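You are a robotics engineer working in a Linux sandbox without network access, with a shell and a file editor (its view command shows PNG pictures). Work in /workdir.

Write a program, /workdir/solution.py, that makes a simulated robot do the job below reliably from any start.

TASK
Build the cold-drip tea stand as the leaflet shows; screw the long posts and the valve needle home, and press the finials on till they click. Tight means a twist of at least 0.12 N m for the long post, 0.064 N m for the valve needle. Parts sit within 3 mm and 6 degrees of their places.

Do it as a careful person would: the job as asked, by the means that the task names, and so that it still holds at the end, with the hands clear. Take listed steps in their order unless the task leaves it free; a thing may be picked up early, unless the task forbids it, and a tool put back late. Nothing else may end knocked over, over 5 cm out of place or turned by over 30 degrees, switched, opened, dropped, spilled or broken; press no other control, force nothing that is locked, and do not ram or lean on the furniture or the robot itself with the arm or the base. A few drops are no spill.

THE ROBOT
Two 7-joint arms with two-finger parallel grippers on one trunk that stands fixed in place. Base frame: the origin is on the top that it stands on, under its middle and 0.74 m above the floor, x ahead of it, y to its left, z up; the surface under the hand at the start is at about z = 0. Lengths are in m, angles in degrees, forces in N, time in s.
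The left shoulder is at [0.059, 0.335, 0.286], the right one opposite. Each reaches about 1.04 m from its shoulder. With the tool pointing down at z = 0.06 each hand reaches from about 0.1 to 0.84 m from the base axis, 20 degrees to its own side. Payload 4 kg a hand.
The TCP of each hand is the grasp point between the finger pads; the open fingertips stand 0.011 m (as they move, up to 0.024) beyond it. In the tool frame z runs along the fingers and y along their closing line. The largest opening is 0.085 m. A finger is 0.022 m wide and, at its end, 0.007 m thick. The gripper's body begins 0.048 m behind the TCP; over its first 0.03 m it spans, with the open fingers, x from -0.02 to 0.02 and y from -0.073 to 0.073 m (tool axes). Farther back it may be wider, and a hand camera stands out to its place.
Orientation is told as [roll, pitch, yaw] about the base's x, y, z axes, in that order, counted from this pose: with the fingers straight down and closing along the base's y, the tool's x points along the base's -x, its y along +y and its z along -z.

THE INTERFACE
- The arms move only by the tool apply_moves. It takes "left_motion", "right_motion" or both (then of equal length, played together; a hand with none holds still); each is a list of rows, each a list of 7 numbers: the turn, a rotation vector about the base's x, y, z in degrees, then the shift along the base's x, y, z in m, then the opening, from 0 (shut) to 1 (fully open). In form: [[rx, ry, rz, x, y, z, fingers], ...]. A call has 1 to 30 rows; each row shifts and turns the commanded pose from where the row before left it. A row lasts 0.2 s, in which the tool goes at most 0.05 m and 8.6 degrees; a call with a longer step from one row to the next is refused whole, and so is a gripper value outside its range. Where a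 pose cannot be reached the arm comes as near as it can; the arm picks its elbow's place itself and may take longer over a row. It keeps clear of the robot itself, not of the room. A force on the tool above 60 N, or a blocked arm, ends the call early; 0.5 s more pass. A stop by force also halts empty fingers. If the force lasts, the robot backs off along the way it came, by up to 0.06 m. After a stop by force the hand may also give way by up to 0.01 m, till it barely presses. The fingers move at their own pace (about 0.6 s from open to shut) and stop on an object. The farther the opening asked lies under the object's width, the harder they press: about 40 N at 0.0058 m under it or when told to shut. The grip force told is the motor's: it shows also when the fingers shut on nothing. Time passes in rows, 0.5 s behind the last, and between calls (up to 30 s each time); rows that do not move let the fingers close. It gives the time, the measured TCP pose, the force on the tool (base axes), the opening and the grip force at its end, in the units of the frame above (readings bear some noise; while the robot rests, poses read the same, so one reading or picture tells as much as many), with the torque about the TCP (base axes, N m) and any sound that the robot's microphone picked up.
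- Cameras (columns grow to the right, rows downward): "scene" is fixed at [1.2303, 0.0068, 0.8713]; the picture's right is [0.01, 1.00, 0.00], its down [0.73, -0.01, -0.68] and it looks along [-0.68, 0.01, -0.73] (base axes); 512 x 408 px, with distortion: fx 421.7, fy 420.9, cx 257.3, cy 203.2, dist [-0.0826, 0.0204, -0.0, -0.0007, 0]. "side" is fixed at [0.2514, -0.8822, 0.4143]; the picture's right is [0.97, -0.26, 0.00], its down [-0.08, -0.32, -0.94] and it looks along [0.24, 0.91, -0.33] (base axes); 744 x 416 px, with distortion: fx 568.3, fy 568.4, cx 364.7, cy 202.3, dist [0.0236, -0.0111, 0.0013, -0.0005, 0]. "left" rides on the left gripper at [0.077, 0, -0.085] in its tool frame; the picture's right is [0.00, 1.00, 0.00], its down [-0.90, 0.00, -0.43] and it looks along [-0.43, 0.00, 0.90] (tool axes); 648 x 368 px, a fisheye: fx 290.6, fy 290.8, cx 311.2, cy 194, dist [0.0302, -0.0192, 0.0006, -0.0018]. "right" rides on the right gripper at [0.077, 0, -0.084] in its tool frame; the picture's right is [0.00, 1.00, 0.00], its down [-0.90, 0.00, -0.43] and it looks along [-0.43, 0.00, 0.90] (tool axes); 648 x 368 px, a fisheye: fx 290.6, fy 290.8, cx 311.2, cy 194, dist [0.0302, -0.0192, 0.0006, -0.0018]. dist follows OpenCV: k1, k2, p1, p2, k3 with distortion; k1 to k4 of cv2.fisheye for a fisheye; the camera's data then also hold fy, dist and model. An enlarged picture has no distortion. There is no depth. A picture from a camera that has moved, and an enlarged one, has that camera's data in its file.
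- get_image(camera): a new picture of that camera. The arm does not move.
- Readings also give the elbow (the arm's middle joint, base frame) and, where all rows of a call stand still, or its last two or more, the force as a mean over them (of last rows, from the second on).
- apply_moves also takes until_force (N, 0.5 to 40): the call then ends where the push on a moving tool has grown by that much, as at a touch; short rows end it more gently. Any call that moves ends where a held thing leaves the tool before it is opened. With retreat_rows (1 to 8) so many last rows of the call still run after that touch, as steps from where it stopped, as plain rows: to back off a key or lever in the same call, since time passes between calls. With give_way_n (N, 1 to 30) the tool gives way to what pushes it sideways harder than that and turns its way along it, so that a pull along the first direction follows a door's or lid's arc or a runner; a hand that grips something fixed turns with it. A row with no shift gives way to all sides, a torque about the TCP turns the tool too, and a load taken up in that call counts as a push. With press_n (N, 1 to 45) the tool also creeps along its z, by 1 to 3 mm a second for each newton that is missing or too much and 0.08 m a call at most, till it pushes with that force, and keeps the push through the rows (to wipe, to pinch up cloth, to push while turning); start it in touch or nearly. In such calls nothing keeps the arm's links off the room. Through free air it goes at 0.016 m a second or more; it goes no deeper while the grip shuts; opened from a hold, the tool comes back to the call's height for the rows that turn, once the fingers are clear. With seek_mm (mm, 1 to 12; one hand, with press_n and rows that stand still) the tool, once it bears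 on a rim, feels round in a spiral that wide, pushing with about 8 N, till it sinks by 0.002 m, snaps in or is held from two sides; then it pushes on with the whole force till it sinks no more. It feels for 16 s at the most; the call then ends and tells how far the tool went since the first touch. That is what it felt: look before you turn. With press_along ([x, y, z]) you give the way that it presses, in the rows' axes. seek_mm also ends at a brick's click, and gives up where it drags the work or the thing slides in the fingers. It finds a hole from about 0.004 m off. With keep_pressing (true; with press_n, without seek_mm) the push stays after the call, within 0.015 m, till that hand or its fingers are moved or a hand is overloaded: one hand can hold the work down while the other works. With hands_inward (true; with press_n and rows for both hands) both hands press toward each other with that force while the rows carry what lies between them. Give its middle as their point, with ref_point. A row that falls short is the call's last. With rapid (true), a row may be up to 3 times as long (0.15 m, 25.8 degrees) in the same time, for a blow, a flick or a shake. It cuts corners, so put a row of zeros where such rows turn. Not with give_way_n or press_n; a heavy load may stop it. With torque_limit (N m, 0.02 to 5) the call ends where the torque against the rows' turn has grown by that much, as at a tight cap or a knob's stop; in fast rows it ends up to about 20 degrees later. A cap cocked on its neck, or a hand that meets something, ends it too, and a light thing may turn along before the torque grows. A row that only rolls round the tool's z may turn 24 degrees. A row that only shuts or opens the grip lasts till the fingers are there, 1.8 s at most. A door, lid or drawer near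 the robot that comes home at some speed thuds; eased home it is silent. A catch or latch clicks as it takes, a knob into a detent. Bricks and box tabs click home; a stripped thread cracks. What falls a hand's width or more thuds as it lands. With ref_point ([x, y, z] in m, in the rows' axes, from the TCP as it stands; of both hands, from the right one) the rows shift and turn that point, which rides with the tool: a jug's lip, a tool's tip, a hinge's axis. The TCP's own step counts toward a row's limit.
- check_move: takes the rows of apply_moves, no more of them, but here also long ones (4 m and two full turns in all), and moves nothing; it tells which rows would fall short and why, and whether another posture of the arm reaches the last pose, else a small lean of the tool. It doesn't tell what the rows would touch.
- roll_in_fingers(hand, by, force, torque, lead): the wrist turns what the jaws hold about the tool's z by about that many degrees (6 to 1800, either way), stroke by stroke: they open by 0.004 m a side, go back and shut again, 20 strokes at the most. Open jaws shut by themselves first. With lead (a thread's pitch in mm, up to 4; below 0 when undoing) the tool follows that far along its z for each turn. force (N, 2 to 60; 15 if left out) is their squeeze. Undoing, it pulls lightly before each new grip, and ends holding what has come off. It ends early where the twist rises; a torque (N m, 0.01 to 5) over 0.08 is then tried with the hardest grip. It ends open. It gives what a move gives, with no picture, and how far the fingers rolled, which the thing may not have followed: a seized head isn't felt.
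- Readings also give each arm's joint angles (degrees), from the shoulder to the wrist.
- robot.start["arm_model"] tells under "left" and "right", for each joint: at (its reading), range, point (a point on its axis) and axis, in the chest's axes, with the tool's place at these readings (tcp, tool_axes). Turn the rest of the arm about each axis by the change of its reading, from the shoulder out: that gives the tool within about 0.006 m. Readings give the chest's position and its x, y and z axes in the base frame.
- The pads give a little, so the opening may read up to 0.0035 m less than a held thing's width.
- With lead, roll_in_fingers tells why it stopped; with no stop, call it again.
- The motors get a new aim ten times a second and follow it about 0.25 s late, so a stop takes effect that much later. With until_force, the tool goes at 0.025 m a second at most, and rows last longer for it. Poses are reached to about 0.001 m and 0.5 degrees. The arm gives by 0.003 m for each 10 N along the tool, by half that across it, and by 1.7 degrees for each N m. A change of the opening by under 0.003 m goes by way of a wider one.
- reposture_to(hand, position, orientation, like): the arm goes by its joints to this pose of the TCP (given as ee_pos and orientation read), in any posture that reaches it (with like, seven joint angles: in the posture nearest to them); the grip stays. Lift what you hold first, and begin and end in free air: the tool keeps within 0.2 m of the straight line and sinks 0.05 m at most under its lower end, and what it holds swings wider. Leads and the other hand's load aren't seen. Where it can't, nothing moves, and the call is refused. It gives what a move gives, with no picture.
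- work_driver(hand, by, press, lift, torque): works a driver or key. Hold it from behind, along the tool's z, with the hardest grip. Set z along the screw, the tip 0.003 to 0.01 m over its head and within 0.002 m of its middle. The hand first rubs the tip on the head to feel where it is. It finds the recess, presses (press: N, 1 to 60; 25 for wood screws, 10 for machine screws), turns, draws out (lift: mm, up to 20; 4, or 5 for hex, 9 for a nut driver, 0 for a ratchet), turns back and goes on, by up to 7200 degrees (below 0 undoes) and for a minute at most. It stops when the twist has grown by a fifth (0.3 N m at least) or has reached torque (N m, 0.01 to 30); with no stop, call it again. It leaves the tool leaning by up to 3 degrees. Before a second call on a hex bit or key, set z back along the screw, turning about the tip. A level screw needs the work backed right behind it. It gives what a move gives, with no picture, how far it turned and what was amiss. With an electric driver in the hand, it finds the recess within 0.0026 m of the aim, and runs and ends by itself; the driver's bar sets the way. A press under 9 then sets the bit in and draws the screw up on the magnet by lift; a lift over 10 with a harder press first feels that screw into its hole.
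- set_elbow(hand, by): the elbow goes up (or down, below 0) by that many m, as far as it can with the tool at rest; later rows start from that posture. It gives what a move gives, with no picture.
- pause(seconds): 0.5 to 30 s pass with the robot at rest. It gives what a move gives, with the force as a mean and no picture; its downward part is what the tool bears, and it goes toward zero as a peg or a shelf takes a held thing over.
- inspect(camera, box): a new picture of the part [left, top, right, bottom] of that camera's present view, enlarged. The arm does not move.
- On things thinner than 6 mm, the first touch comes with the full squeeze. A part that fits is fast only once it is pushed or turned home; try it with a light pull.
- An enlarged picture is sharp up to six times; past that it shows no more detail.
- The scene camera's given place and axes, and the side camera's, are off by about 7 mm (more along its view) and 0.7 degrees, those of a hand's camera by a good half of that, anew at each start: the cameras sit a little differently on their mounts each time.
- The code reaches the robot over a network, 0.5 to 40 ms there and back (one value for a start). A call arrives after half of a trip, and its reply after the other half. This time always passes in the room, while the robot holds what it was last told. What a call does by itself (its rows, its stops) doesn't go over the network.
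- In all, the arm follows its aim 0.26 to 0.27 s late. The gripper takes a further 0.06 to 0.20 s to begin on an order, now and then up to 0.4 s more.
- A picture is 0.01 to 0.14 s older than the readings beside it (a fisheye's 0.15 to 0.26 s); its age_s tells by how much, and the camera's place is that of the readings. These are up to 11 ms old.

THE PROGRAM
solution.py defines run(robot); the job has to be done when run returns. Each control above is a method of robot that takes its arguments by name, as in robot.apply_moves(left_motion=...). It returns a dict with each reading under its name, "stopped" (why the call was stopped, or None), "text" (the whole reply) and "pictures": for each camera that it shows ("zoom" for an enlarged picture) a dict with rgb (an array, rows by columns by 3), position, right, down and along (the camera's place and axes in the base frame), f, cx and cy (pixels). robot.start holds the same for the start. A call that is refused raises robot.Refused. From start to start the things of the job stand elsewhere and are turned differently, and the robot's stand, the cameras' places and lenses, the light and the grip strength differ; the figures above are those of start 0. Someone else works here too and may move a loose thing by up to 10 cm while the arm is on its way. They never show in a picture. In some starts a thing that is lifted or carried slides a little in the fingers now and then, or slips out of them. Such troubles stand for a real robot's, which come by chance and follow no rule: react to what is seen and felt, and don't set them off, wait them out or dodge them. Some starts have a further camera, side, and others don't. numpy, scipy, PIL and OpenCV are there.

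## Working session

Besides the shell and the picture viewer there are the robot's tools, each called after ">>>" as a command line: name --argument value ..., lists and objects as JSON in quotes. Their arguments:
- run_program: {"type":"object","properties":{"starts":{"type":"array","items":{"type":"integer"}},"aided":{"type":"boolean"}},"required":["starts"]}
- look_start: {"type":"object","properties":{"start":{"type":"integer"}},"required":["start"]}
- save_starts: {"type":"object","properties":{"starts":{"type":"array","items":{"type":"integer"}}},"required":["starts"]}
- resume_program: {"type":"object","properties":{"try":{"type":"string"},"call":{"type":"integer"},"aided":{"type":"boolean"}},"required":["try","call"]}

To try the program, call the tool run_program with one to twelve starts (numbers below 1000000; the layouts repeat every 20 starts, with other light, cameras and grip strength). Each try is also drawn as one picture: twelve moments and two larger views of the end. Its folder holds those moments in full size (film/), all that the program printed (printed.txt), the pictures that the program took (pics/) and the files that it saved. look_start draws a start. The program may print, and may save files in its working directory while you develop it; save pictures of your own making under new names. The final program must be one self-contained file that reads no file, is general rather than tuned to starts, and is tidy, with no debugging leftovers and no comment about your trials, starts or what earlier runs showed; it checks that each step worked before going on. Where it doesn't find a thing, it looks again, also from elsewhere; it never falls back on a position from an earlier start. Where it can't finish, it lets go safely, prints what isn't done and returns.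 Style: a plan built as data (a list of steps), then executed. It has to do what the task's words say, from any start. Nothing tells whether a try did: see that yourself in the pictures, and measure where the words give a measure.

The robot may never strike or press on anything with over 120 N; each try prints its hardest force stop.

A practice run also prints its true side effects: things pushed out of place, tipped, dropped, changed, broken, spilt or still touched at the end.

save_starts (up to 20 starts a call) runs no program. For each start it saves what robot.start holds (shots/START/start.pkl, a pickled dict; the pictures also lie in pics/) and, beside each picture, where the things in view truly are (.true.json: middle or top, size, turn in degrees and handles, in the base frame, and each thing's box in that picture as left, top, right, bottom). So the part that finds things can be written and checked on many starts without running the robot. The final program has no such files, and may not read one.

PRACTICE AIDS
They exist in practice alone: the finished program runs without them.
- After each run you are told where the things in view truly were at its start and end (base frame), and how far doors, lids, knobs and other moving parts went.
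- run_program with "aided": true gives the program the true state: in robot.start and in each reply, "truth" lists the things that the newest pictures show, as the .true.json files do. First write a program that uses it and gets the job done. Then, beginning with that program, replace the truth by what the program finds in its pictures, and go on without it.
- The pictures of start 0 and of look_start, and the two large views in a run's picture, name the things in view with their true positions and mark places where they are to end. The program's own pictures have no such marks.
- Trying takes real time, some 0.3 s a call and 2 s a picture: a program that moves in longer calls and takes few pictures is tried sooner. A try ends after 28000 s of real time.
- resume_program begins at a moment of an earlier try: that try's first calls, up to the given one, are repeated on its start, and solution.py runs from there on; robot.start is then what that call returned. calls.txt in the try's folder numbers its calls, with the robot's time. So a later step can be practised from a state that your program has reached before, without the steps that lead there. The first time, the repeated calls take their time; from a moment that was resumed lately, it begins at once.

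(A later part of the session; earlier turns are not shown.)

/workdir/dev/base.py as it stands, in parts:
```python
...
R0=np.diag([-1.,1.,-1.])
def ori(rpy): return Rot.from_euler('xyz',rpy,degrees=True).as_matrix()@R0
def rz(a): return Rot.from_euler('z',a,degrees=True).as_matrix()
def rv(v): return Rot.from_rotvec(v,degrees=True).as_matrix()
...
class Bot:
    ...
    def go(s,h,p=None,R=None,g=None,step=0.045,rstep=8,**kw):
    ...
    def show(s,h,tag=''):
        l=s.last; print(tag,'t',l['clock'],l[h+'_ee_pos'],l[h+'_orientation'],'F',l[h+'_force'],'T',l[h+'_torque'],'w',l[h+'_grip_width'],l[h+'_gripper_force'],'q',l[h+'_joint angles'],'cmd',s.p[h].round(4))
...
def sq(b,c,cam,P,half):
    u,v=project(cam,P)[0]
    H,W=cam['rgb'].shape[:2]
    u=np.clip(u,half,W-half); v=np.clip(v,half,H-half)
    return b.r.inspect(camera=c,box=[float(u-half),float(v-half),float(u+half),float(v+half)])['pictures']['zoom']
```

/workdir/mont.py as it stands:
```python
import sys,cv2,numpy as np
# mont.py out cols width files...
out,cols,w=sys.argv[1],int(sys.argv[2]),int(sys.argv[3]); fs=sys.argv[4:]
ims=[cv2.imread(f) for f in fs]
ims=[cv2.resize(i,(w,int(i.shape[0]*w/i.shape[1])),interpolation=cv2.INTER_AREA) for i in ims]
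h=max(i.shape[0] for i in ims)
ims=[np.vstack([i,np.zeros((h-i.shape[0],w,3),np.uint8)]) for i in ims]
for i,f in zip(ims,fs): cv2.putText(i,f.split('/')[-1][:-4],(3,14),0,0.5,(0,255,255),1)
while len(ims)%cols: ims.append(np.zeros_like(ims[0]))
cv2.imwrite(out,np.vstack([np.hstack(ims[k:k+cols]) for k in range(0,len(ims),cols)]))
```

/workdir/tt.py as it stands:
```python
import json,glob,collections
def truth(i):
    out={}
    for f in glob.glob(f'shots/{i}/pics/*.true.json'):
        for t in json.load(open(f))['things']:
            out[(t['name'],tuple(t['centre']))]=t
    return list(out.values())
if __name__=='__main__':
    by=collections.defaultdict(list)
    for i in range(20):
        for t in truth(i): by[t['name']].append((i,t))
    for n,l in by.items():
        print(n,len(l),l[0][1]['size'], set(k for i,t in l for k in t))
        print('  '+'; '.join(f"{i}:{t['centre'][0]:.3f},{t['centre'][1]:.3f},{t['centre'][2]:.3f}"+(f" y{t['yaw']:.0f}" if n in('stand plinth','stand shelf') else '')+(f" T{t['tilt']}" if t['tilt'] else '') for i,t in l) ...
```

View /workdir/pics/a.png

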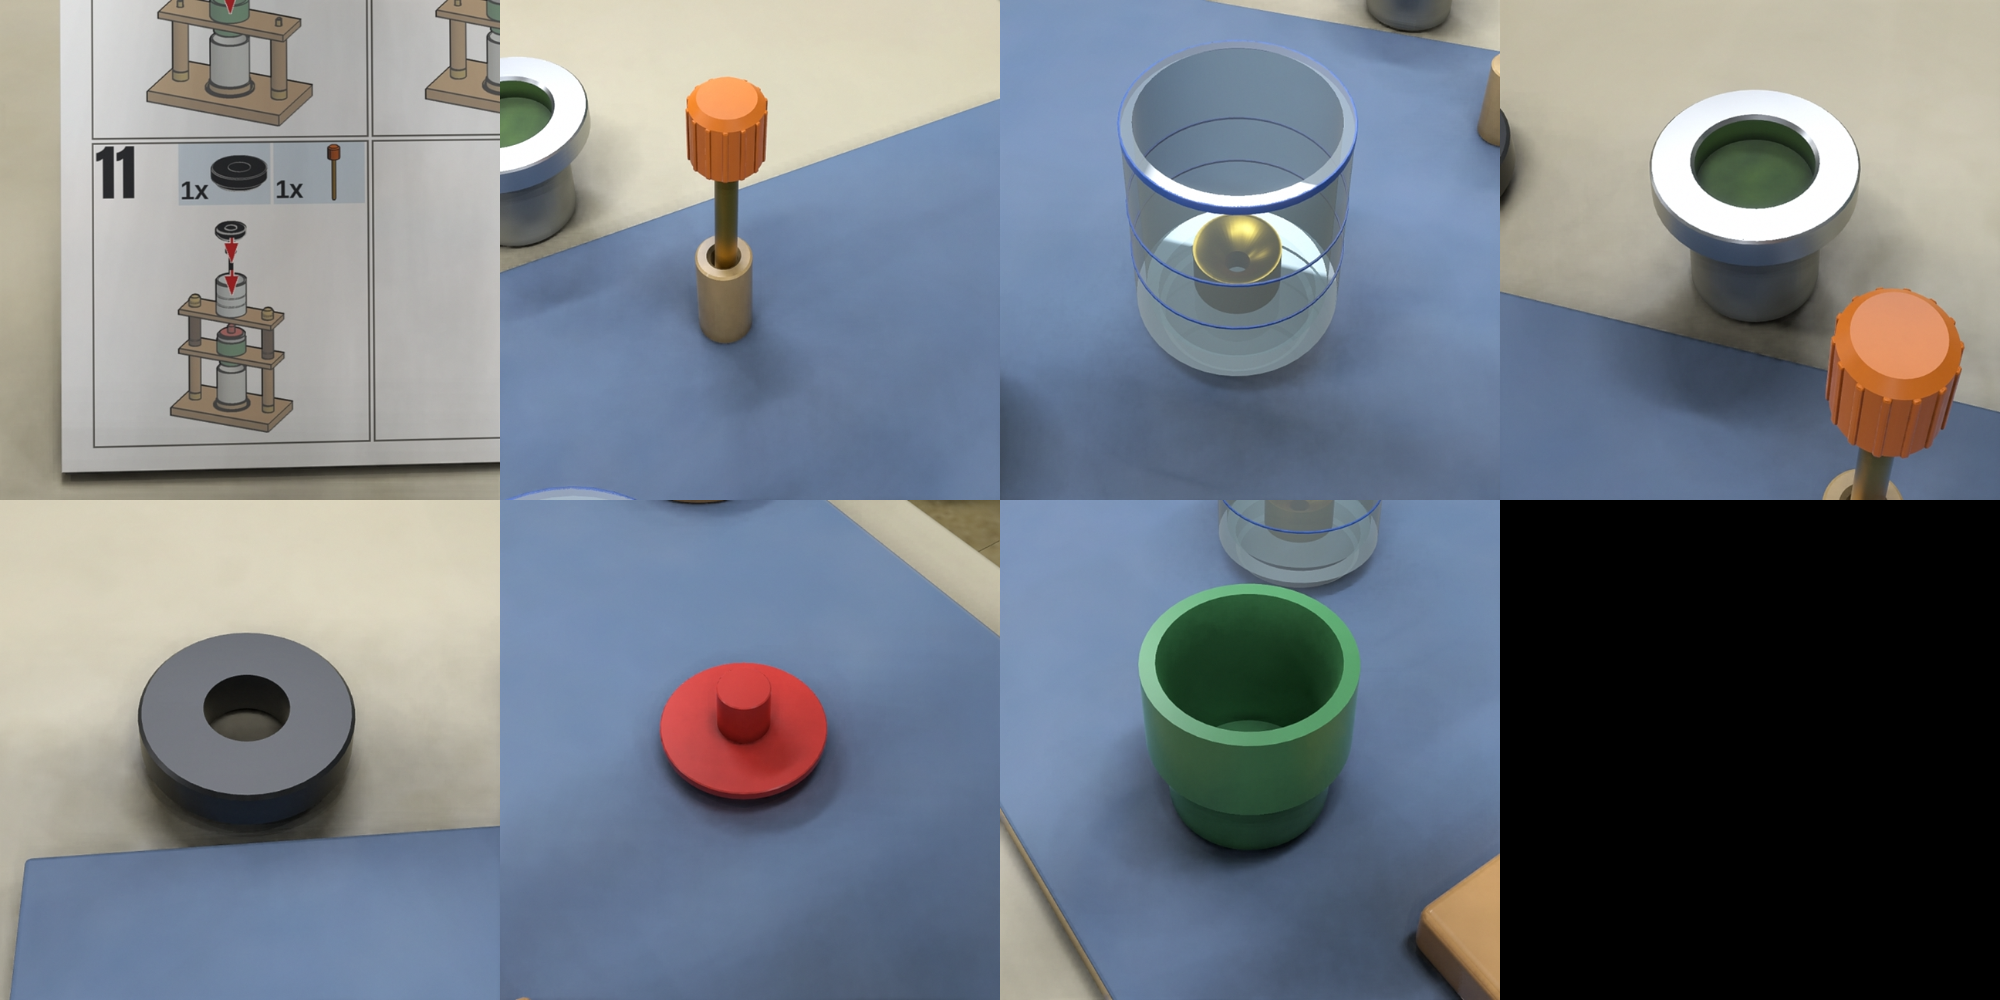

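```bash
cd /workdir
cat >> dev/base.py <<'E'
import pickle
CAM=np.array([0.077,0,-0.085])
def lookpose(P,yaw,pitch,dist):
    R=rz(yaw)@rv([0,pitch,0])@R0
    d=R@np.array([-0.30,0,0.954])
    return np.array(P)-d*dist-R@CAM,R
def settle(b,h):
    b.last=b.r.pause(seconds=0.5)
def zoomat(b,h,P,rad,log,tag):
    l=b.last; R=ori(l[h+'_orientation']); c0=b.r.start['pictures'][h]; s=b.r.start
    Rs=ori(s[h+'_orientation'])
    cam=dict(c0); M=R@Rs.T
    cam['position']=np.array(l[h+'_ee_pos'])+M@(c0['position']-np.array(s[h+'_ee_pos']))
    for k in('right','down','along'): cam[k]=M@c0[k]
    half=np.clip(290*rad/np.linalg.norm(cam['position']-P),40,183)
    z=sq(b,h,cam,P,half)
    log.append(dict(z,tag=tag,hand=h,tcp=l[h+'_ee_pos'],rpy=l[h+'_orientation'],q=l[h+'_joint angles'],elbow=l[h+'_elbow'],width=l[h+'_grip_width']))
    return z
E
cat > dev/e1.py <<'E'
def run(robot):
    b=Bot(robot); log=[]
    P=np.array([0.484,0.053,0.026])
    b.go('right',[0.35,-0.35,0.33],rz(-20)@R0)
    for yaw,pitch,d in ((10,0,.36),(45,10,.30),(90,0,.36),(135,15,.3),(135,-10,.32),(180,10,.36),(225,10,.36),(135,0,.36),(60,-15,.34),(20,20,.3)):
        b.go('left',*lookpose(P,yaw,pitch,d)); settle(b,'left'); b.show('left'); zoomat(b,'left',P,0.115,log,'plinth')
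    for name,Q,views in (('tank',[0.658,0.209,0.045],((20,15),(70,-20),(20,-40))),('needle',[0.775,0.222,0.05],((20,-10),(70,-20),(10,-45))),('strainer',[0.795,0.308,0.02],((20,0),(70,-20),(60,-45))),('lid',[0.724,0.386,0.01],((20,10),(70,-20),(40,-45))),('spreader',[0.673,0.055,0.02],((20,10),(70,-20),(0,-45))),('dripper',[0.555,0.209,0.035],((20,15),(70,-20),(60,-40))),('coaster',[0.803,0.095,0.016],((20,-10),(50,-20),(0,-45)))):
        for yaw,pitch in views:
            b.go('left',*lookpose(Q,yaw,pitch,0.30 if pitch>-30 else 0.33)); settle(b,'left'); b.show('left',name); zoomat(b,'left',np.array(Q),0.055,log,name)
    b.go('left',[0.55,0.3,0.36],rz(20)@R0)
    b.go('left',[0.35,0.5,0.38],rz(40)@R0)
    for yaw,pitch,d in ((-10,0,.36),(-45,10,.30),(-90,0,.36),(-135,15,.3),(-180,10,.38),(-225,10,.36),(-135,0,.36),(-60,-10,.34),(0,20,.3)):
        b.go('right',*lookpose(P,yaw,pitch,d)); settle(b,'right'); b.show('right'); zoomat(b,'right',P,0.115,log,'plinth')
    for name,Q,rad,views in (('beaker',[0.549,-0.103,0.04],.055,((0,15),(-60,-20),(0,-40))),('shelf',[0.40,-0.21,0.025],.13,((0,15),(-60,0),(-135,-15))),('long',[0.251,-0.081,0.07],.075,((-135,10),(-180,-20),(-225,-30))),('finial',[0.256,-0.181,0.02],.03,((-225,-30),(-180,-10),(-135,10))),('short',[0.419,0.131,0.055],.06,((-200,10),(-240,-20),(-260,-30)))):
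        for yaw,pitch in views:
            b.go('right',*lookpose(Q,yaw,pitch,0.33)); settle(b,'right'); b.show('right',name); zoomat(b,'right',np.array(Q),rad,log,name)
    pickle.dump(log,open('log.pkl','wb'))
E
cat dev/base.py dev/e1.py > solution.py
```

```text
(no output)
```

>>> run_program --starts '[0]' --aided true

```text
start 0: the program ran to its end; ended at 196 s after 168 calls; force stops 0; side effects: none; picture: runs/007_start0/film.png
truly, at the start (base frame, m): stand plinth middle [0.484, 0.053, 0.024], turned 45.0 degrees; cork coaster middle [0.803, 0.095, 0.016], turned 104.0 degrees; white beaker middle [0.549, -0.103, 0.042], turned 164.0 degrees; stand shelf middle [0.371, -0.18, 0.025], turned 45.0 degrees; short post middle [0.173, -0.102, 0.054], turned 109.0 degrees; stand shelf middle [0.433, -0.243, 0.025], turned 45.0 degrees; short post middle [0.419, 0.131, 0.054], turned 158.0 degrees; green dripper middle [0.555, 0.209, 0.035], turned 45.0 degrees; leaf strainer middle [0.795, 0.308, 0.023], turned 106.0 degrees; red spreader middle [0.673, 0.055, 0.022], turned -132.0 degrees; water tank middle [0.658, 0.209, 0.048], turned -144.0 degrees; tank lid middle [0.724, 0.386, 0.008], turned 56.0 degrees; long post middle [0.202, -0.131, 0.07], turned 45.0 degrees; brass finial middle [0.132, -0.158, 0.01], turned 173.0 degrees; long post middle [0.251, -0.081, 0.07], turned 45.0 degrees; brass finial middle [0.256, -0.181, 0.02], turned -144.0 degrees
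truly, at the end (base frame, m): stand plinth middle [0.484, 0.053, 0.024], turned 45.0 degrees; cork coaster middle [0.803, 0.095, 0.016], turned 104.0 degrees; white beaker middle [0.549, -0.103, 0.042], turned 164.0 degrees; stand shelf middle [0.371, -0.18, 0.025], turned 45.0 degrees; short post middle [0.173, -0.102, 0.054], turned 109.0 degrees; stand shelf middle [0.433, -0.243, 0.025], turned 45.0 degrees; short post middle [0.419, 0.131, 0.054], turned 158.0 degrees; green dripper middle [0.555, 0.209, 0.035], turned 45.0 degrees; leaf strainer middle [0.795, 0.308, 0.023], turned 106.0 degrees; red spreader middle [0.673, 0.055, 0.022], turned -132.0 degrees; water tank middle [0.658, 0.209, 0.048], turned -144.0 degrees; tank lid middle [0.724, 0.386, 0.008], turned 56.0 degrees; long post middle [0.202, -0.131, 0.07], turned 45.0 degrees; brass finial middle [0.132, -0.158, 0.01], turned 173.0 degrees; long post middle [0.251, -0.081, 0.07], turned 45.0 degrees; brass finial middle [0.256, -0.181, 0.02], turned -144.0 degrees
67.4, 16.5, 80.9, 71.7] cmd [ 0.4994 -0.017   0.2484]
beaker t 153.6 [0.3838, -0.1019, 0.2032] [0.3, -40.2, -0.1] F [0.3, 0.0, 0.1] T [0.01, 0.02, -0.02] w 0.0853 0.0 q [68.7, 10.9, 8.7, 134.6, 71.9, 34.3, 57.8] cmd [ 0.3844 -0.103   0.2019]
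shelf t 157.6 [0.4367, -0.2092, 0.2547] [0.1, 14.7, 0.0] F [0.8, -0.1, 0.1] T [0.0, 0.0, -0.02] w 0.0853 0.1 q [10.4, 25.3, -6.4, 85.9, -1.5, 83.1, 163.9] cmd [ 0.4382 -0.21    0.2527]
shelf t 160.8 [0.3874, -0.1896, 0.2566] [-0.1, 0.0, -60.1] F [0.4, -0.5, 0.4] T [0.0, -0.02, 0.01] w 0.0853 0.1 q [23.5, 9.9, 0.6, 105.4, -0.1, 64.8, 96.9] cmd [ 0.389  -0.1909  0.2548]
shelf t 164.5 [0.4559, -0.1517, 0.2427] [0.0, -15.0, -135.0] F [0.0, 0.9, 0.4] T [0.01, 0.02, 0.0] w 0.0853 0.1 q [36.3, 30.8, 14.9, 79.6, -1.9, 84.5, 22.9] cmd [ 0.4571 -0.1529  0.2413]
long t 168.1 [0.2383, -0.0926, 0.3013] [-0.2, 10.1, -135.1] F [-0.4, 1.1, -0.6] T [-0.01, 0.01, 0.01] w 0.0853 0.0 q [54.8, -7.6, 0.5, 115.6, 1.7, 62.1, -10.1] cmd [ 0.2381 -0.0939  0.3001]
long t 171.9 [0.3482, -0.0809, 0.2795] [-0.1, -20.0, -179.9] F [0.8, 0.1, -0.7] T [0.01, 0.02, 0.01] w 0.0853 0.0 q [42.7, 23.7, 15.9, 85.7, -15.4, 89.7, -24.5] cmd [ 0.3503 -0.081   0.2784]
long t 174.8 [0.3433, -0.1755, 0.2589] [0.0, -30.1, 135.1] F [0.2, -0.7, -0.3] T [0.03, -0.01, -0.01] w 0.0853 0.0 q [26.7, 18.1, 26.5, 104.1, -28.7, 83.8, -35.3] cmd [ 0.3457 -0.1757  0.258 ]
finial t 177.8 [0.3498, -0.2753, 0.2089] [0.1, -30.1, 135.1] F [0.0, -0.2, 0.4] T [0.03, 0.01, 0.0] w 0.0853 0.1 q [14.8, 23.9, 31.1, 107.7, -25.9, 81.0, -17.1] cmd [ 0.3507 -0.2757  0.208 ]
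finial t 181.6 [0.3161, -0.1808, 0.2432] [0.2, -10.0, 179.8] F [-0.3, -0.1, 0.3] T [-0.01, 0.02, 0.02] w 0.0853 0.1 q [40.2, 9.3, 16.9, 110.1, -6.9, 70.4, -20.5] cmd [ 0.3176 -0.181   0.2425]
finial t 184.8 [0.2421, -0.1946, 0.251] [0.1, 9.8, -135.1] F [-1.0, 0.1, 0.0] T [0.0, -0.04, 0.05] w 0.0853 0.1 q [46.6, -15.4, 9.3, 130.9, 1.5, 54.6, 6.7] cmd [ 0.2431 -0.1939  0.2501]
short t 189.1 [0.4007, 0.1365, 0.2855] [0.3, 10.0, 160.0] F [-0.5, 0.1, 0.2] T [0.02, 0.0, 0.01] w 0.0853 0.0 q [61.6, 37.0, 5.4, 58.8, 6.6, 82.4, -78.1] cmd [0.4019 0.1372 0.2851]
short t 192.9 [0.4663, 0.0449, 0.2646] [0.0, -20.0, 119.9] F [-0.5, 0.9, 0.3] T [-0.04, 0.0, -0.01] w 0.0853 0.0 q [34.0, 33.9, 4.5, 70.7, -23.2, 76.5, -84.6] cmd [0.4686 0.045  0.2634]
short t 195.9 [0.4408, -0.0003, 0.2439] [-0.2, -29.8, 99.9] F [-0.2, 1.1, 0.3] T [-0.01, 0.01, 0.02] w 0.0853 0.1 q [26.6, 24.0, 4.4, 96.2, -36.9, 58.4, -83.5] cmd [ 0.4423 -0.0009  0.243 ]
```

```bash
cd /workdir; ls runs/007_start0; python3 mont.py pics/a.png 10 190 runs/007_start0/pics/*zoom.png
```

```text
calls.txt
film
film.png
log.pkl
pics
printed.txt
solution.py
```

View /workdir/pics/a.png

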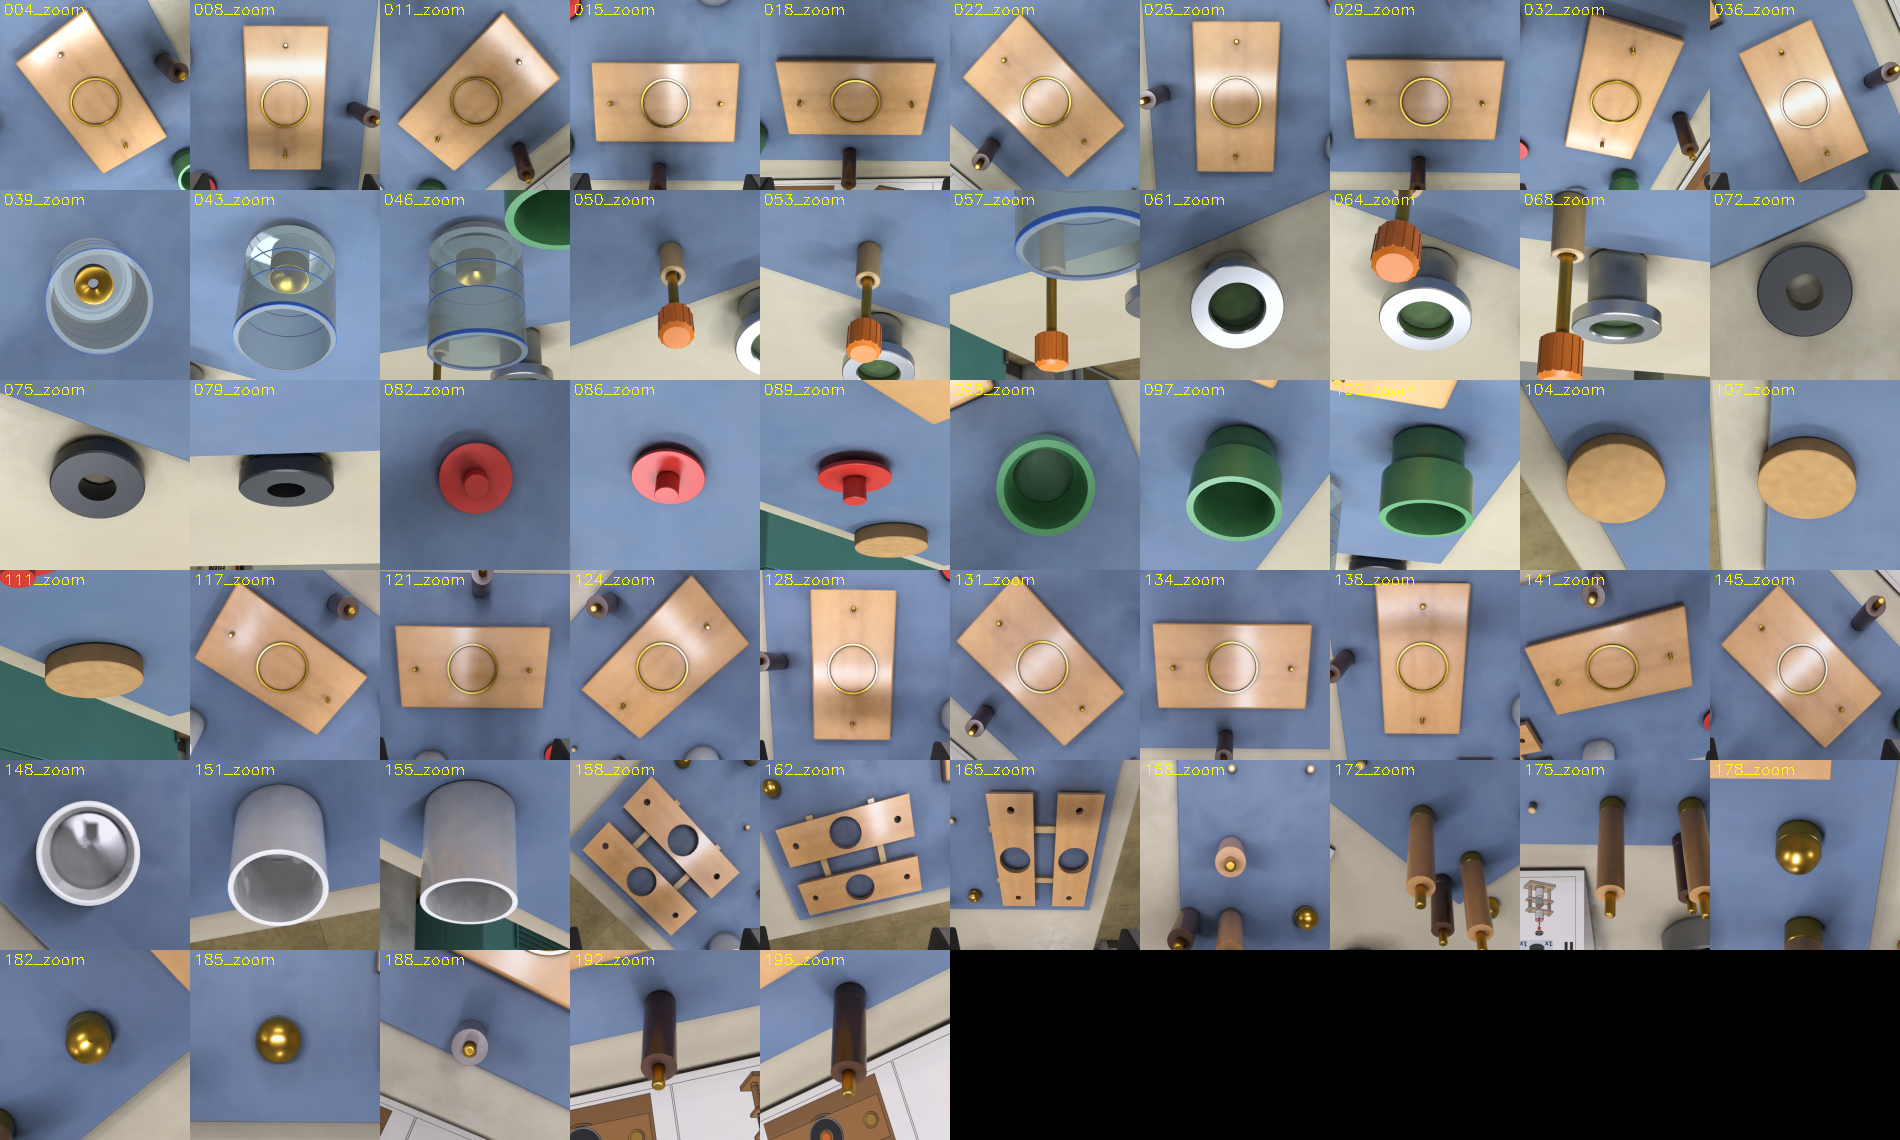

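```bash
cd /workdir; python3 -c "
import cv2,numpy as np
d='runs/007_start0/pics/'
def c(n,b,s): 
    im=cv2.imread(d+n+'_zoom.png')[b[1]:b[1]+b[2],b[0]:b[0]+b[2]][::-1,::-1]
    return cv2.resize(im,(s,s),interpolation=cv2.INTER_CUBIC)
a=[c('032',(300,20,320),480),c('018',(30,180,360),480),c('178',(200,180,260),480),c('046',(60,60,560),480)]
b=[c('068',(200,150,400),480),c('079',(130,160,400),480),c('089',(150,180,340),480),c('192',(100,110,420),480)]
cv2.imwrite('pics/a.png',np.vstack([np.hstack(a),np.hstack(b)]))
"; ls -l --time-style=full-iso runs/007_start0/pics | head -20; cat > dev/e1.py <<'E'
import time
def run(robot):
    b=Bot(robot)
    def T(n,f):
        t=time.time(); r=f(); print(n,round(time.time()-t,2),time.strftime('%X'), r.get('clock') if isinstance(r,dict) else ''); return r
    for k in range(2):
        T('get left',lambda:robot.get_image(camera='left'))
        T('get scene',lambda:robot.get_image(camera='scene'))
        T('insp left',lambda:robot.inspect(camera='left',box=[200,50,400,250]))
        T('insp left small',lambda:robot.inspect(camera='left',box=[200,50,300,150]))
        r=T('insp left all',lambda:robot.inspect(camera='left',box=[0,0,648,368])); print({k:(v if k!='rgb' else v.shape) for k,v in r['pictures']['zoom'].items()})
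        T('insp scene',lambda:robot.inspect(camera='scene',box=[200,50,400,250]))
        T('pause',lambda:robot.pause(seconds=0.5))
        T('pause5',lambda:robot.pause(seconds=5))
        T('move1',lambda:robot.apply_moves(left_motion=[[0,0,0,0.001,0,0,1]]))
        T('move20',lambda:robot.apply_moves(left_motion=[[0,0,0,0.001,0,0,1]]*20))
        r=T('check',lambda:robot.check_move(left_motion=[[0,0,0,0.5,0,0,1]])); print(r['text'],[k for k in r])
        r=T('check',lambda:robot.check_move(left_motion=[[0,0,90,0.1,0,0,1]])); print(r['text'])
E
cat dev/base.py dev/e1.py > solution.py
```

```text
total 25376
-rw-r--r-- 1 agent agent    270 1970-01-01 00:00:00.000000000 +0000 000_left.json
-rw-r--r-- 1 agent agent 349434 1970-01-01 00:00:00.000000000 +0000 000_left.png
-rw-r--r-- 1 agent agent    275 1970-01-01 00:00:00.000000000 +0000 000_right.json
-rw-r--r-- 1 agent agent 319636 1970-01-01 00:00:00.000000000 +0000 000_right.png
-rw-r--r-- 1 agent agent    271 1970-01-01 00:00:00.000000000 +0000 000_scene.json
-rw-r--r-- 1 agent agent 315273 1970-01-01 00:00:00.000000000 +0000 000_scene.png
-rw-r--r-- 1 agent agent    278 1970-01-01 00:00:00.000000000 +0000 000_side.json
-rw-r--r-- 1 agent agent 443705 1970-01-01 00:00:00.000000000 +0000 000_side.png
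-rw-r--r-- 1 agent agent    196 1970-01-01 00:00:00.000000000 +0000 004_zoom.json
-rw-r--r-- 1 agent agent 482159 1970-01-01 00:00:00.000000000 +0000 004_zoom.png
-rw-r--r-- 1 agent agent    197 1970-01-01 00:00:00.000000000 +0000 008_zoom.json
-rw-r--r-- 1 agent agent 438349 1970-01-01 00:00:00.000000000 +0000 008_zoom.png
-rw-r--r-- 1 agent agent    197 1970-01-01 00:00:00.000000000 +0000 011_zoom.json
-rw-r--r-- 1 agent agent 478877 1970-01-01 00:00:00.000000000 +0000 011_zoom.png
-rw-r--r-- 1 agent agent    201 1970-01-01 00:00:00.000000000 +0000 015_zoom.json
-rw-r--r-- 1 agent agent 439401 1970-01-01 00:00:00.000000000 +0000 015_zoom.png
-rw-r--r-- 1 agent agent    199 1970-01-01 00:00:00.000000000 +0000 018_zoom.json
-rw-r--r-- 1 agent agent 442092 1970-01-01 00:00:00.000000000 +0000 018_zoom.png
-rw-r--r-- 1 agent agent    199 1970-01-01 00:00:00.000000000 +0000 022_zoom.json
```

>>> run_program --starts '[1,2,3]' --aided true

```text
start 1: the program ran to its end; ended at 24 s after 24 calls; force stops 0; side effects: none; picture: runs/008_start1/film.png
truly, at the start (base frame, m): stand plinth middle [0.484, 0.053, 0.024], turned 45.0 degrees; cork coaster middle [0.634, -0.042, 0.016], turned 113.0 degrees; white beaker middle [0.583, -0.11, 0.042], turned -121.0 degrees; stand shelf middle [0.371, -0.18, 0.025], turned 45.0 degrees; short post middle [0.124, -0.12, 0.044], turned 170.0 degrees; stand shelf middle [0.433, -0.243, 0.025], turned 45.0 degrees; short post middle [0.379, 0.172, 0.03], turned -136.0 degrees; green dripper middle [0.719, 0.09, 0.035], turned 171.0 degrees; leaf strainer middle [0.585, 0.37, 0.023], turned 146.0 degrees; red spreader middle [0.674, 0.291, 0.022], turned 86.0 degrees; water tank middle [0.794,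 0.166, 0.048], turned 114.0 degrees; tank lid middle [0.821, 0.288, 0.008], turned -52.0 degrees; long post middle [0.202, -0.131, 0.07], turned 45.0 degrees; brass finial middle [0.272, -0.334, 0.011], turned 137.0 degrees; long post middle [0.251, -0.081, 0.07], turned 45.0 degrees; brass finial middle [0.552, -0.182, 0.02], turned -115.0 degrees
truly, at the end (base frame, m): stand plinth middle [0.484, 0.053, 0.024], turned 45.0 degrees; cork coaster middle [0.634, -0.042, 0.016], turned 113.0 degrees; white beaker middle [0.583, -0.11, 0.042], turned -121.0 degrees; stand shelf middle [0.371, -0.18, 0.025], turned 45.0 degrees; short post middle [0.124, -0.12, 0.044], turned 170.0 degrees; stand shelf middle [0.433, -0.243, 0.025], turned 45.0 degrees; short post middle [0.379, 0.172, 0.03], turned -136.0 degrees; green dripper middle [0.719, 0.09, 0.035], turned 171.0 degrees; leaf strainer middle [0.585, 0.37, 0.023], turned 146.0 degrees; red spreader middle [0.674, 0.291, 0.022], turned 86.0 degrees; water tank middle [0.794, 0.166, 0.048], turned 114.0 degrees; tank lid middle [0.821, 0.288, 0.008], turned -52.0 degrees; long post middle [0.202, -0.131, 0.07], turned 45.0 degrees; brass finial middle [0.272, -0.334, 0.011], turned 137.0 degrees; long post middle [0.251, -0.081, 0.07], turned 45.0 degrees; brass finial middle [0.552, -0.182, 0.02], turned -115.0 degrees
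get left 2.7 14:48:56 None
get scene 1.25 14:48:58 None
insp left 2.68 14:49:00 None
insp left small 2.23 14:49:03 None
insp left all 2.48 14:49:05 None
{'position': array([0.3998, 0.2634, 0.3376]), 'right': array([1.4e-03, 1.0e+00, 3.0e-04]), 'down': array([ 0.9022, -0.0015,  0.4313]), 'along': array([ 4.313e-01, -4.000e-04, -9.022e-01]), 'f': 151.1, 'cx': 323.8, 'cy': 323.8, 'age_s': 0.178, 'rgb': (648, 648, 3)}
insp scene 1.65 14:49:07 None
pause 1.05 14:49:08 1.2
pause5 4.96 14:49:13 6.8
move1 1.68 14:49:14 7.5
move20 4.6 14:49:19 12.0
check 1.26 14:49:20 None
left hand would fall short: row 1 (row 1: joint 4, 7 at its end (1 is at the shoulder); short by 0.261 m and 0.0 degrees; no clear posture reaches the last pose from here) ['stopped', 'text', 'left hand would fall short', 'truth', 'pictures']
check 0.19 14:49:20 None
every row is in reach
get left 1.82 14:49:22 None
get scene 1.05 14:49:23 None
insp left 1.36 14:49:25 None
insp left small 1.48 14:49:26 None
insp left all 1.89 14:49:28 None
{'position': array([0.4207, 0.2636, 0.3376]), 'right': array([9.e-04, 1.e+00, 2.e-04]), 'down': array([ 0.9023, -0.001 ,  0.431 ]), 'along': array([ 4.310e-01, -2.000e-04, -9.023e-01]), 'f': 151.1, 'cx': 323.8, 'cy': 323.8, 'age_s': 0.168, 'rgb': (648, 648, 3)}
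insp scene 1.04 14:49:29 None
pause 0.86 14:49:30 13.3
pause5 5.16 14:49:35 18.8
move1 1.49 14:49:37 19.6
move20 4.05 14:49:41 24.1
check 1.3 14:49:42 None
left hand would fall short: row 1 (row 1: joint 4, 7 at its end (1 is at the shoulder); short by 0.282 m and 0.0 degrees; no clear posture reaches the last pose from here) ['stopped', 'text', 'left hand would fall short', 'truth', 'pictures']
check 0.16 14:49:42 None
every row is in reach

start 2: the program ran to its end; ended at 24 s after 24 calls; force stops 0; side effects: none; picture: runs/008_start2/film.png
truly, at the start (base frame, m): stand plinth middle [0.514, 0.103, 0.024], turned 134.0 degrees; cork coaster middle [0.825, 0.085, 0.016], turned -123.0 degrees; white beaker middle [0.698, 0.063, 0.042], turned -129.0 degrees; stand shelf middle [0.385, -0.174, 0.025], turned 45.0 degrees; short post middle [0.287, -0.184, 0.054], turned 27.0 degrees; stand shelf middle [0.447, -0.236, 0.025], turned 45.0 degrees; short post middle [0.387, 0.018, 0.054], turned -171.0 degrees; green dripper middle [0.6, 0.281, 0.035], turned -64.0 degrees; leaf strainer middle [0.648, 0.41, 0.023], turned 107.0 degrees; red spreader middle [0.778, 0.342, 0.012], turned -73.0 degrees; water tank middle [0.523, -0.091, 0.048], turned -63.0 degrees; tank lid middle [0.699, -0.054, 0.017], turned -121.0 degrees; long post middle [0.215, -0.125, 0.07], turned 45.0 degrees; brass finial middle [0.325, 0.029, 0.02], turned 36.0 degrees; long post middle [0.264, -0.076, 0.07], turned 45.0 degrees; brass finial middle [0.585, -0.046, 0.02], turned -80.0 degrees
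truly, at the end (base frame, m): stand plinth middle [0.514, 0.103, 0.024], turned 134.0 degrees; cork coaster middle [0.825, 0.085, 0.016], turned -123.0 degrees; white beaker middle [0.698, 0.063, 0.042], turned -129.0 degrees; stand shelf middle [0.385, -0.174, 0.025], turned 45.0 degrees; short post middle [0.287, -0.184, 0.054], turned 27.0 degrees; stand shelf middle [0.447, -0.236, 0.025], turned 45.0 degrees; short post middle [0.387, 0.018, 0.054], turned -171.0 degrees; green dripper middle [0.6, 0.281, 0.035], turned -64.0 degrees; leaf strainer middle [0.648, 0.41, 0.023], turned 107.0 degrees; red spreader middle [0.778, 0.342, 0.012], turned -73.0 degrees; water tank middle [0.523, -0.091, 0.048], turned -63.0 degrees; tank lid middle [0.699, -0.054, 0.017], turned -121.0 degrees; long post middle [0.215, -0.125, 0.07], turned 45.0 degrees; brass finial middle [0.325, 0.029, 0.02], turned 36.0 degrees; long post middle [0.264, -0.076, 0.07], turned 45.0 degrees; brass finial middle [0.585, -0.046, 0.02], turned -80.0 degrees
get left 2.85 14:48:58 None
get scene 1.86 14:49:00 None
insp left 2.51 14:49:03 None
insp left small 2.54 14:49:05 None
insp left all 2.33 14:49:07 None
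{'position': array([0.3233, 0.2269, 0.3855]), 'right': array([0.0014, 1.    , 0.0017]), 'down': array([ 0.9028, -0.002 ,  0.43  ]), 'along': array([ 4.300e-01,  9.000e-04, -9.028e-01]), 'f': 151.1, 'cx': 323.8, 'cy': 323.8, 'age_s': 0.216, 'rgb': (648, 648, 3)}
insp scene 1.21 14:49:09 None
pause 1.23 14:49:10 1.2
pause5 6.07 14:49:16 6.8
move1 1.87 14:49:18 7.5
move20 4.89 14:49:23 12.1
check 1.19 14:49:24 None
left hand would fall short: row 1 (row 1: joint 4 at its end (1 is at the shoulder); short by 0.211 m and 0.0 degrees; no clear posture reaches the last pose from here) ['stopped', 'text', 'left hand would fall short', 'truth', 'pictures']
check 0.19 14:49:24 None
every row is in reach
get left 1.85 14:49:26 None
get scene 0.89 14:49:27 None
insp left 1.49 14:49:28 None
insp left small 1.69 14:49:30 None
insp left all 1.79 14:49:32 None
{'position': array([0.3437, 0.2284, 0.3862]), 'right': array([9.0e-04, 1.0e+00, 1.5e-03]), 'down': array([ 0.9029, -0.0015,  0.4297]), 'along': array([ 0.4297,  0.001 , -0.9029]), 'f': 151.1, 'cx': 323.8, 'cy': 323.8, 'age_s': 0.196, 'rgb': (648, 648, 3)}
insp scene 0.89 14:49:33 None
pause 1.17 14:49:34 13.3
pause5 4.64 14:49:38 18.9
move1 1.8 14:49:40 19.6
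move20 4.52 14:49:45 24.2
check 1.44 14:49:46 None
left hand would fall short: row 1 (row 1: joint 4 at its end (1 is at the shoulder); short by 0.231 m and 0.0 degrees; no clear posture reaches the last pose from here) ['stopped', 'text', 'left hand would fall short', 'truth', 'pictures']
check 0.18 14:49:46 None
every row is in reach

start 3: the program ran to its end; ended at 24 s after 24 calls; force stops 0; side effects: none; picture: runs/008_start3/film.png
truly, at the start (base frame, m): stand plinth middle [0.403, 0.027, 0.024], turned 36.0 degrees; cork coaster middle [0.742, 0.151, 0.016], turned 135.0 degrees; white beaker middle [0.48, -0.08, 0.042], turned -165.0 degrees; stand shelf middle [0.371, -0.18, 0.025], turned 45.0 degrees; short post middle [0.158, -0.076, 0.044], turned 111.0 degrees; stand shelf middle [0.433, -0.243, 0.025], turned 45.0 degrees; short post middle [0.626, -0.139, 0.044], turned 169.0 degrees; green dripper middle [0.815, 0.281, 0.029], turned -152.0 degrees; leaf strainer middle [0.577, 0.358, 0.023], turned 9.0 degrees; red spreader middle [0.687, 0.262, 0.022], turned 30.0 degrees; water tank middle [0.82, 0.105, 0.048], turned -162.0 degrees; tank lid middle [0.769, 0.354, 0.008], turned 24.0 degrees; long post middle [0.202, -0.131, 0.07], turned 45.0 degrees; brass finial middle [0.272, -0.17, 0.02], turned 81.0 degrees; long post middle [0.251, -0.081, 0.07], turned 45.0 degrees; brass finial middle [0.511, -0.011, 0.02], turned 59.0 degrees
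truly, at the end (base frame, m): stand plinth middle [0.403, 0.027, 0.024], turned 36.0 degrees; cork coaster middle [0.742, 0.151, 0.016], turned 135.0 degrees; white beaker middle [0.48, -0.08, 0.042], turned -165.0 degrees; stand shelf middle [0.371, -0.18, 0.025], turned 45.0 degrees; short post middle [0.158, -0.076, 0.044], turned 111.0 degrees; stand shelf middle [0.433, -0.243, 0.025], turned 45.0 degrees; short post middle [0.626, -0.139, 0.044], turned 169.0 degrees; green dripper middle [0.815, 0.281, 0.029], turned -152.0 degrees; leaf strainer middle [0.577, 0.358, 0.023], turned 9.0 degrees; red spreader middle [0.687, 0.262, 0.022], turned 30.0 degrees; water tank middle [0.82, 0.105, 0.048], turned -162.0 degrees; tank lid middle [0.769, 0.354, 0.008], turned 24.0 degrees; long post middle [0.202, -0.131, 0.07], turned 45.0 degrees; brass finial middle [0.272, -0.17, 0.02], turned 81.0 degrees; long post middle [0.251, -0.081, 0.07], turned 45.0 degrees; brass finial middle [0.511, -0.011, 0.02], turned 59.0 degrees
get left 2.92 14:48:57 None
get scene 1.39 14:48:59 None
insp left 2.3 14:49:01 None
insp left small 2.18 14:49:03 None
insp left all 2.47 14:49:06 None
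{'position': array([0.3657, 0.1222, 0.342 ]), 'right': array([ 4.e-04,  1.e+00, -9.e-04]), 'down': array([0.9026, 0.    , 0.4305]), 'along': array([ 0.4305, -0.001 , -0.9026]), 'f': 151.1, 'cx': 323.8, 'cy': 323.8, 'age_s': 0.188, 'rgb': (648, 648, 3)}
insp scene 1.46 14:49:07 None
pause 1.08 14:49:08 1.2
pause5 5.55 14:49:14 6.7
move1 1.73 14:49:15 7.4
move20 5.01 14:49:20 12.0
check 1.43 14:49:22 None
left hand would fall short: row 1 (row 1: joint 4 at its end (1 is at the shoulder); short by 0.258 m and 0.0 degrees; no clear posture reaches the last pose from here) ['stopped', 'text', 'left hand would fall short', 'truth', 'pictures']
check 0.18 14:49:22 None
every row is in reach
get left 1.82 14:49:24 None
get scene 0.88 14:49:25 None
insp left 1.61 14:49:26 None
insp left small 1.76 14:49:28 None
insp left all 1.88 14:49:30 None
{'position': array([0.3871, 0.1228, 0.3425]), 'right': array([ 9.e-04,  1.e+00, -7.e-04]), 'down': array([ 9.027e-01, -5.000e-04,  4.302e-01]), 'along': array([ 0.4302, -0.0011, -0.9027]), 'f': 151.1, 'cx': 323.8, 'cy': 323.8, 'age_s': 0.197, 'rgb': (648, 648, 3)}
insp scene 1.03 14:49:31 None
pause 0.8 14:49:32 13.1
pause5 4.58 14:49:36 18.6
move1 1.51 14:49:38 19.4
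move20 4.09 14:49:42 23.9
check 1.29 14:49:43 None
left hand would fall short: row 1 (row 1: joint 4 at its end (1 is at the shoulder); short by 0.279 m and 0.0 degrees; no clear posture reaches the last pose from here) ['stopped', 'text', 'left hand would fall short', 'truth', 'pictures']
check 0.18 14:49:43 None
every row is in reach
```

```bash
cd /workdir; ls runs; for d in runs/*start[123]; do head -1 $d/printed.txt; done
```

```text
002_start0
003_start0
004_start0
005_start0
006_start0
007_start0
008_start1
008_start2
008_start3
get left 2.7 14:48:56 None
get left 2.85 14:48:58 None
get left 2.92 14:48:57 None
```

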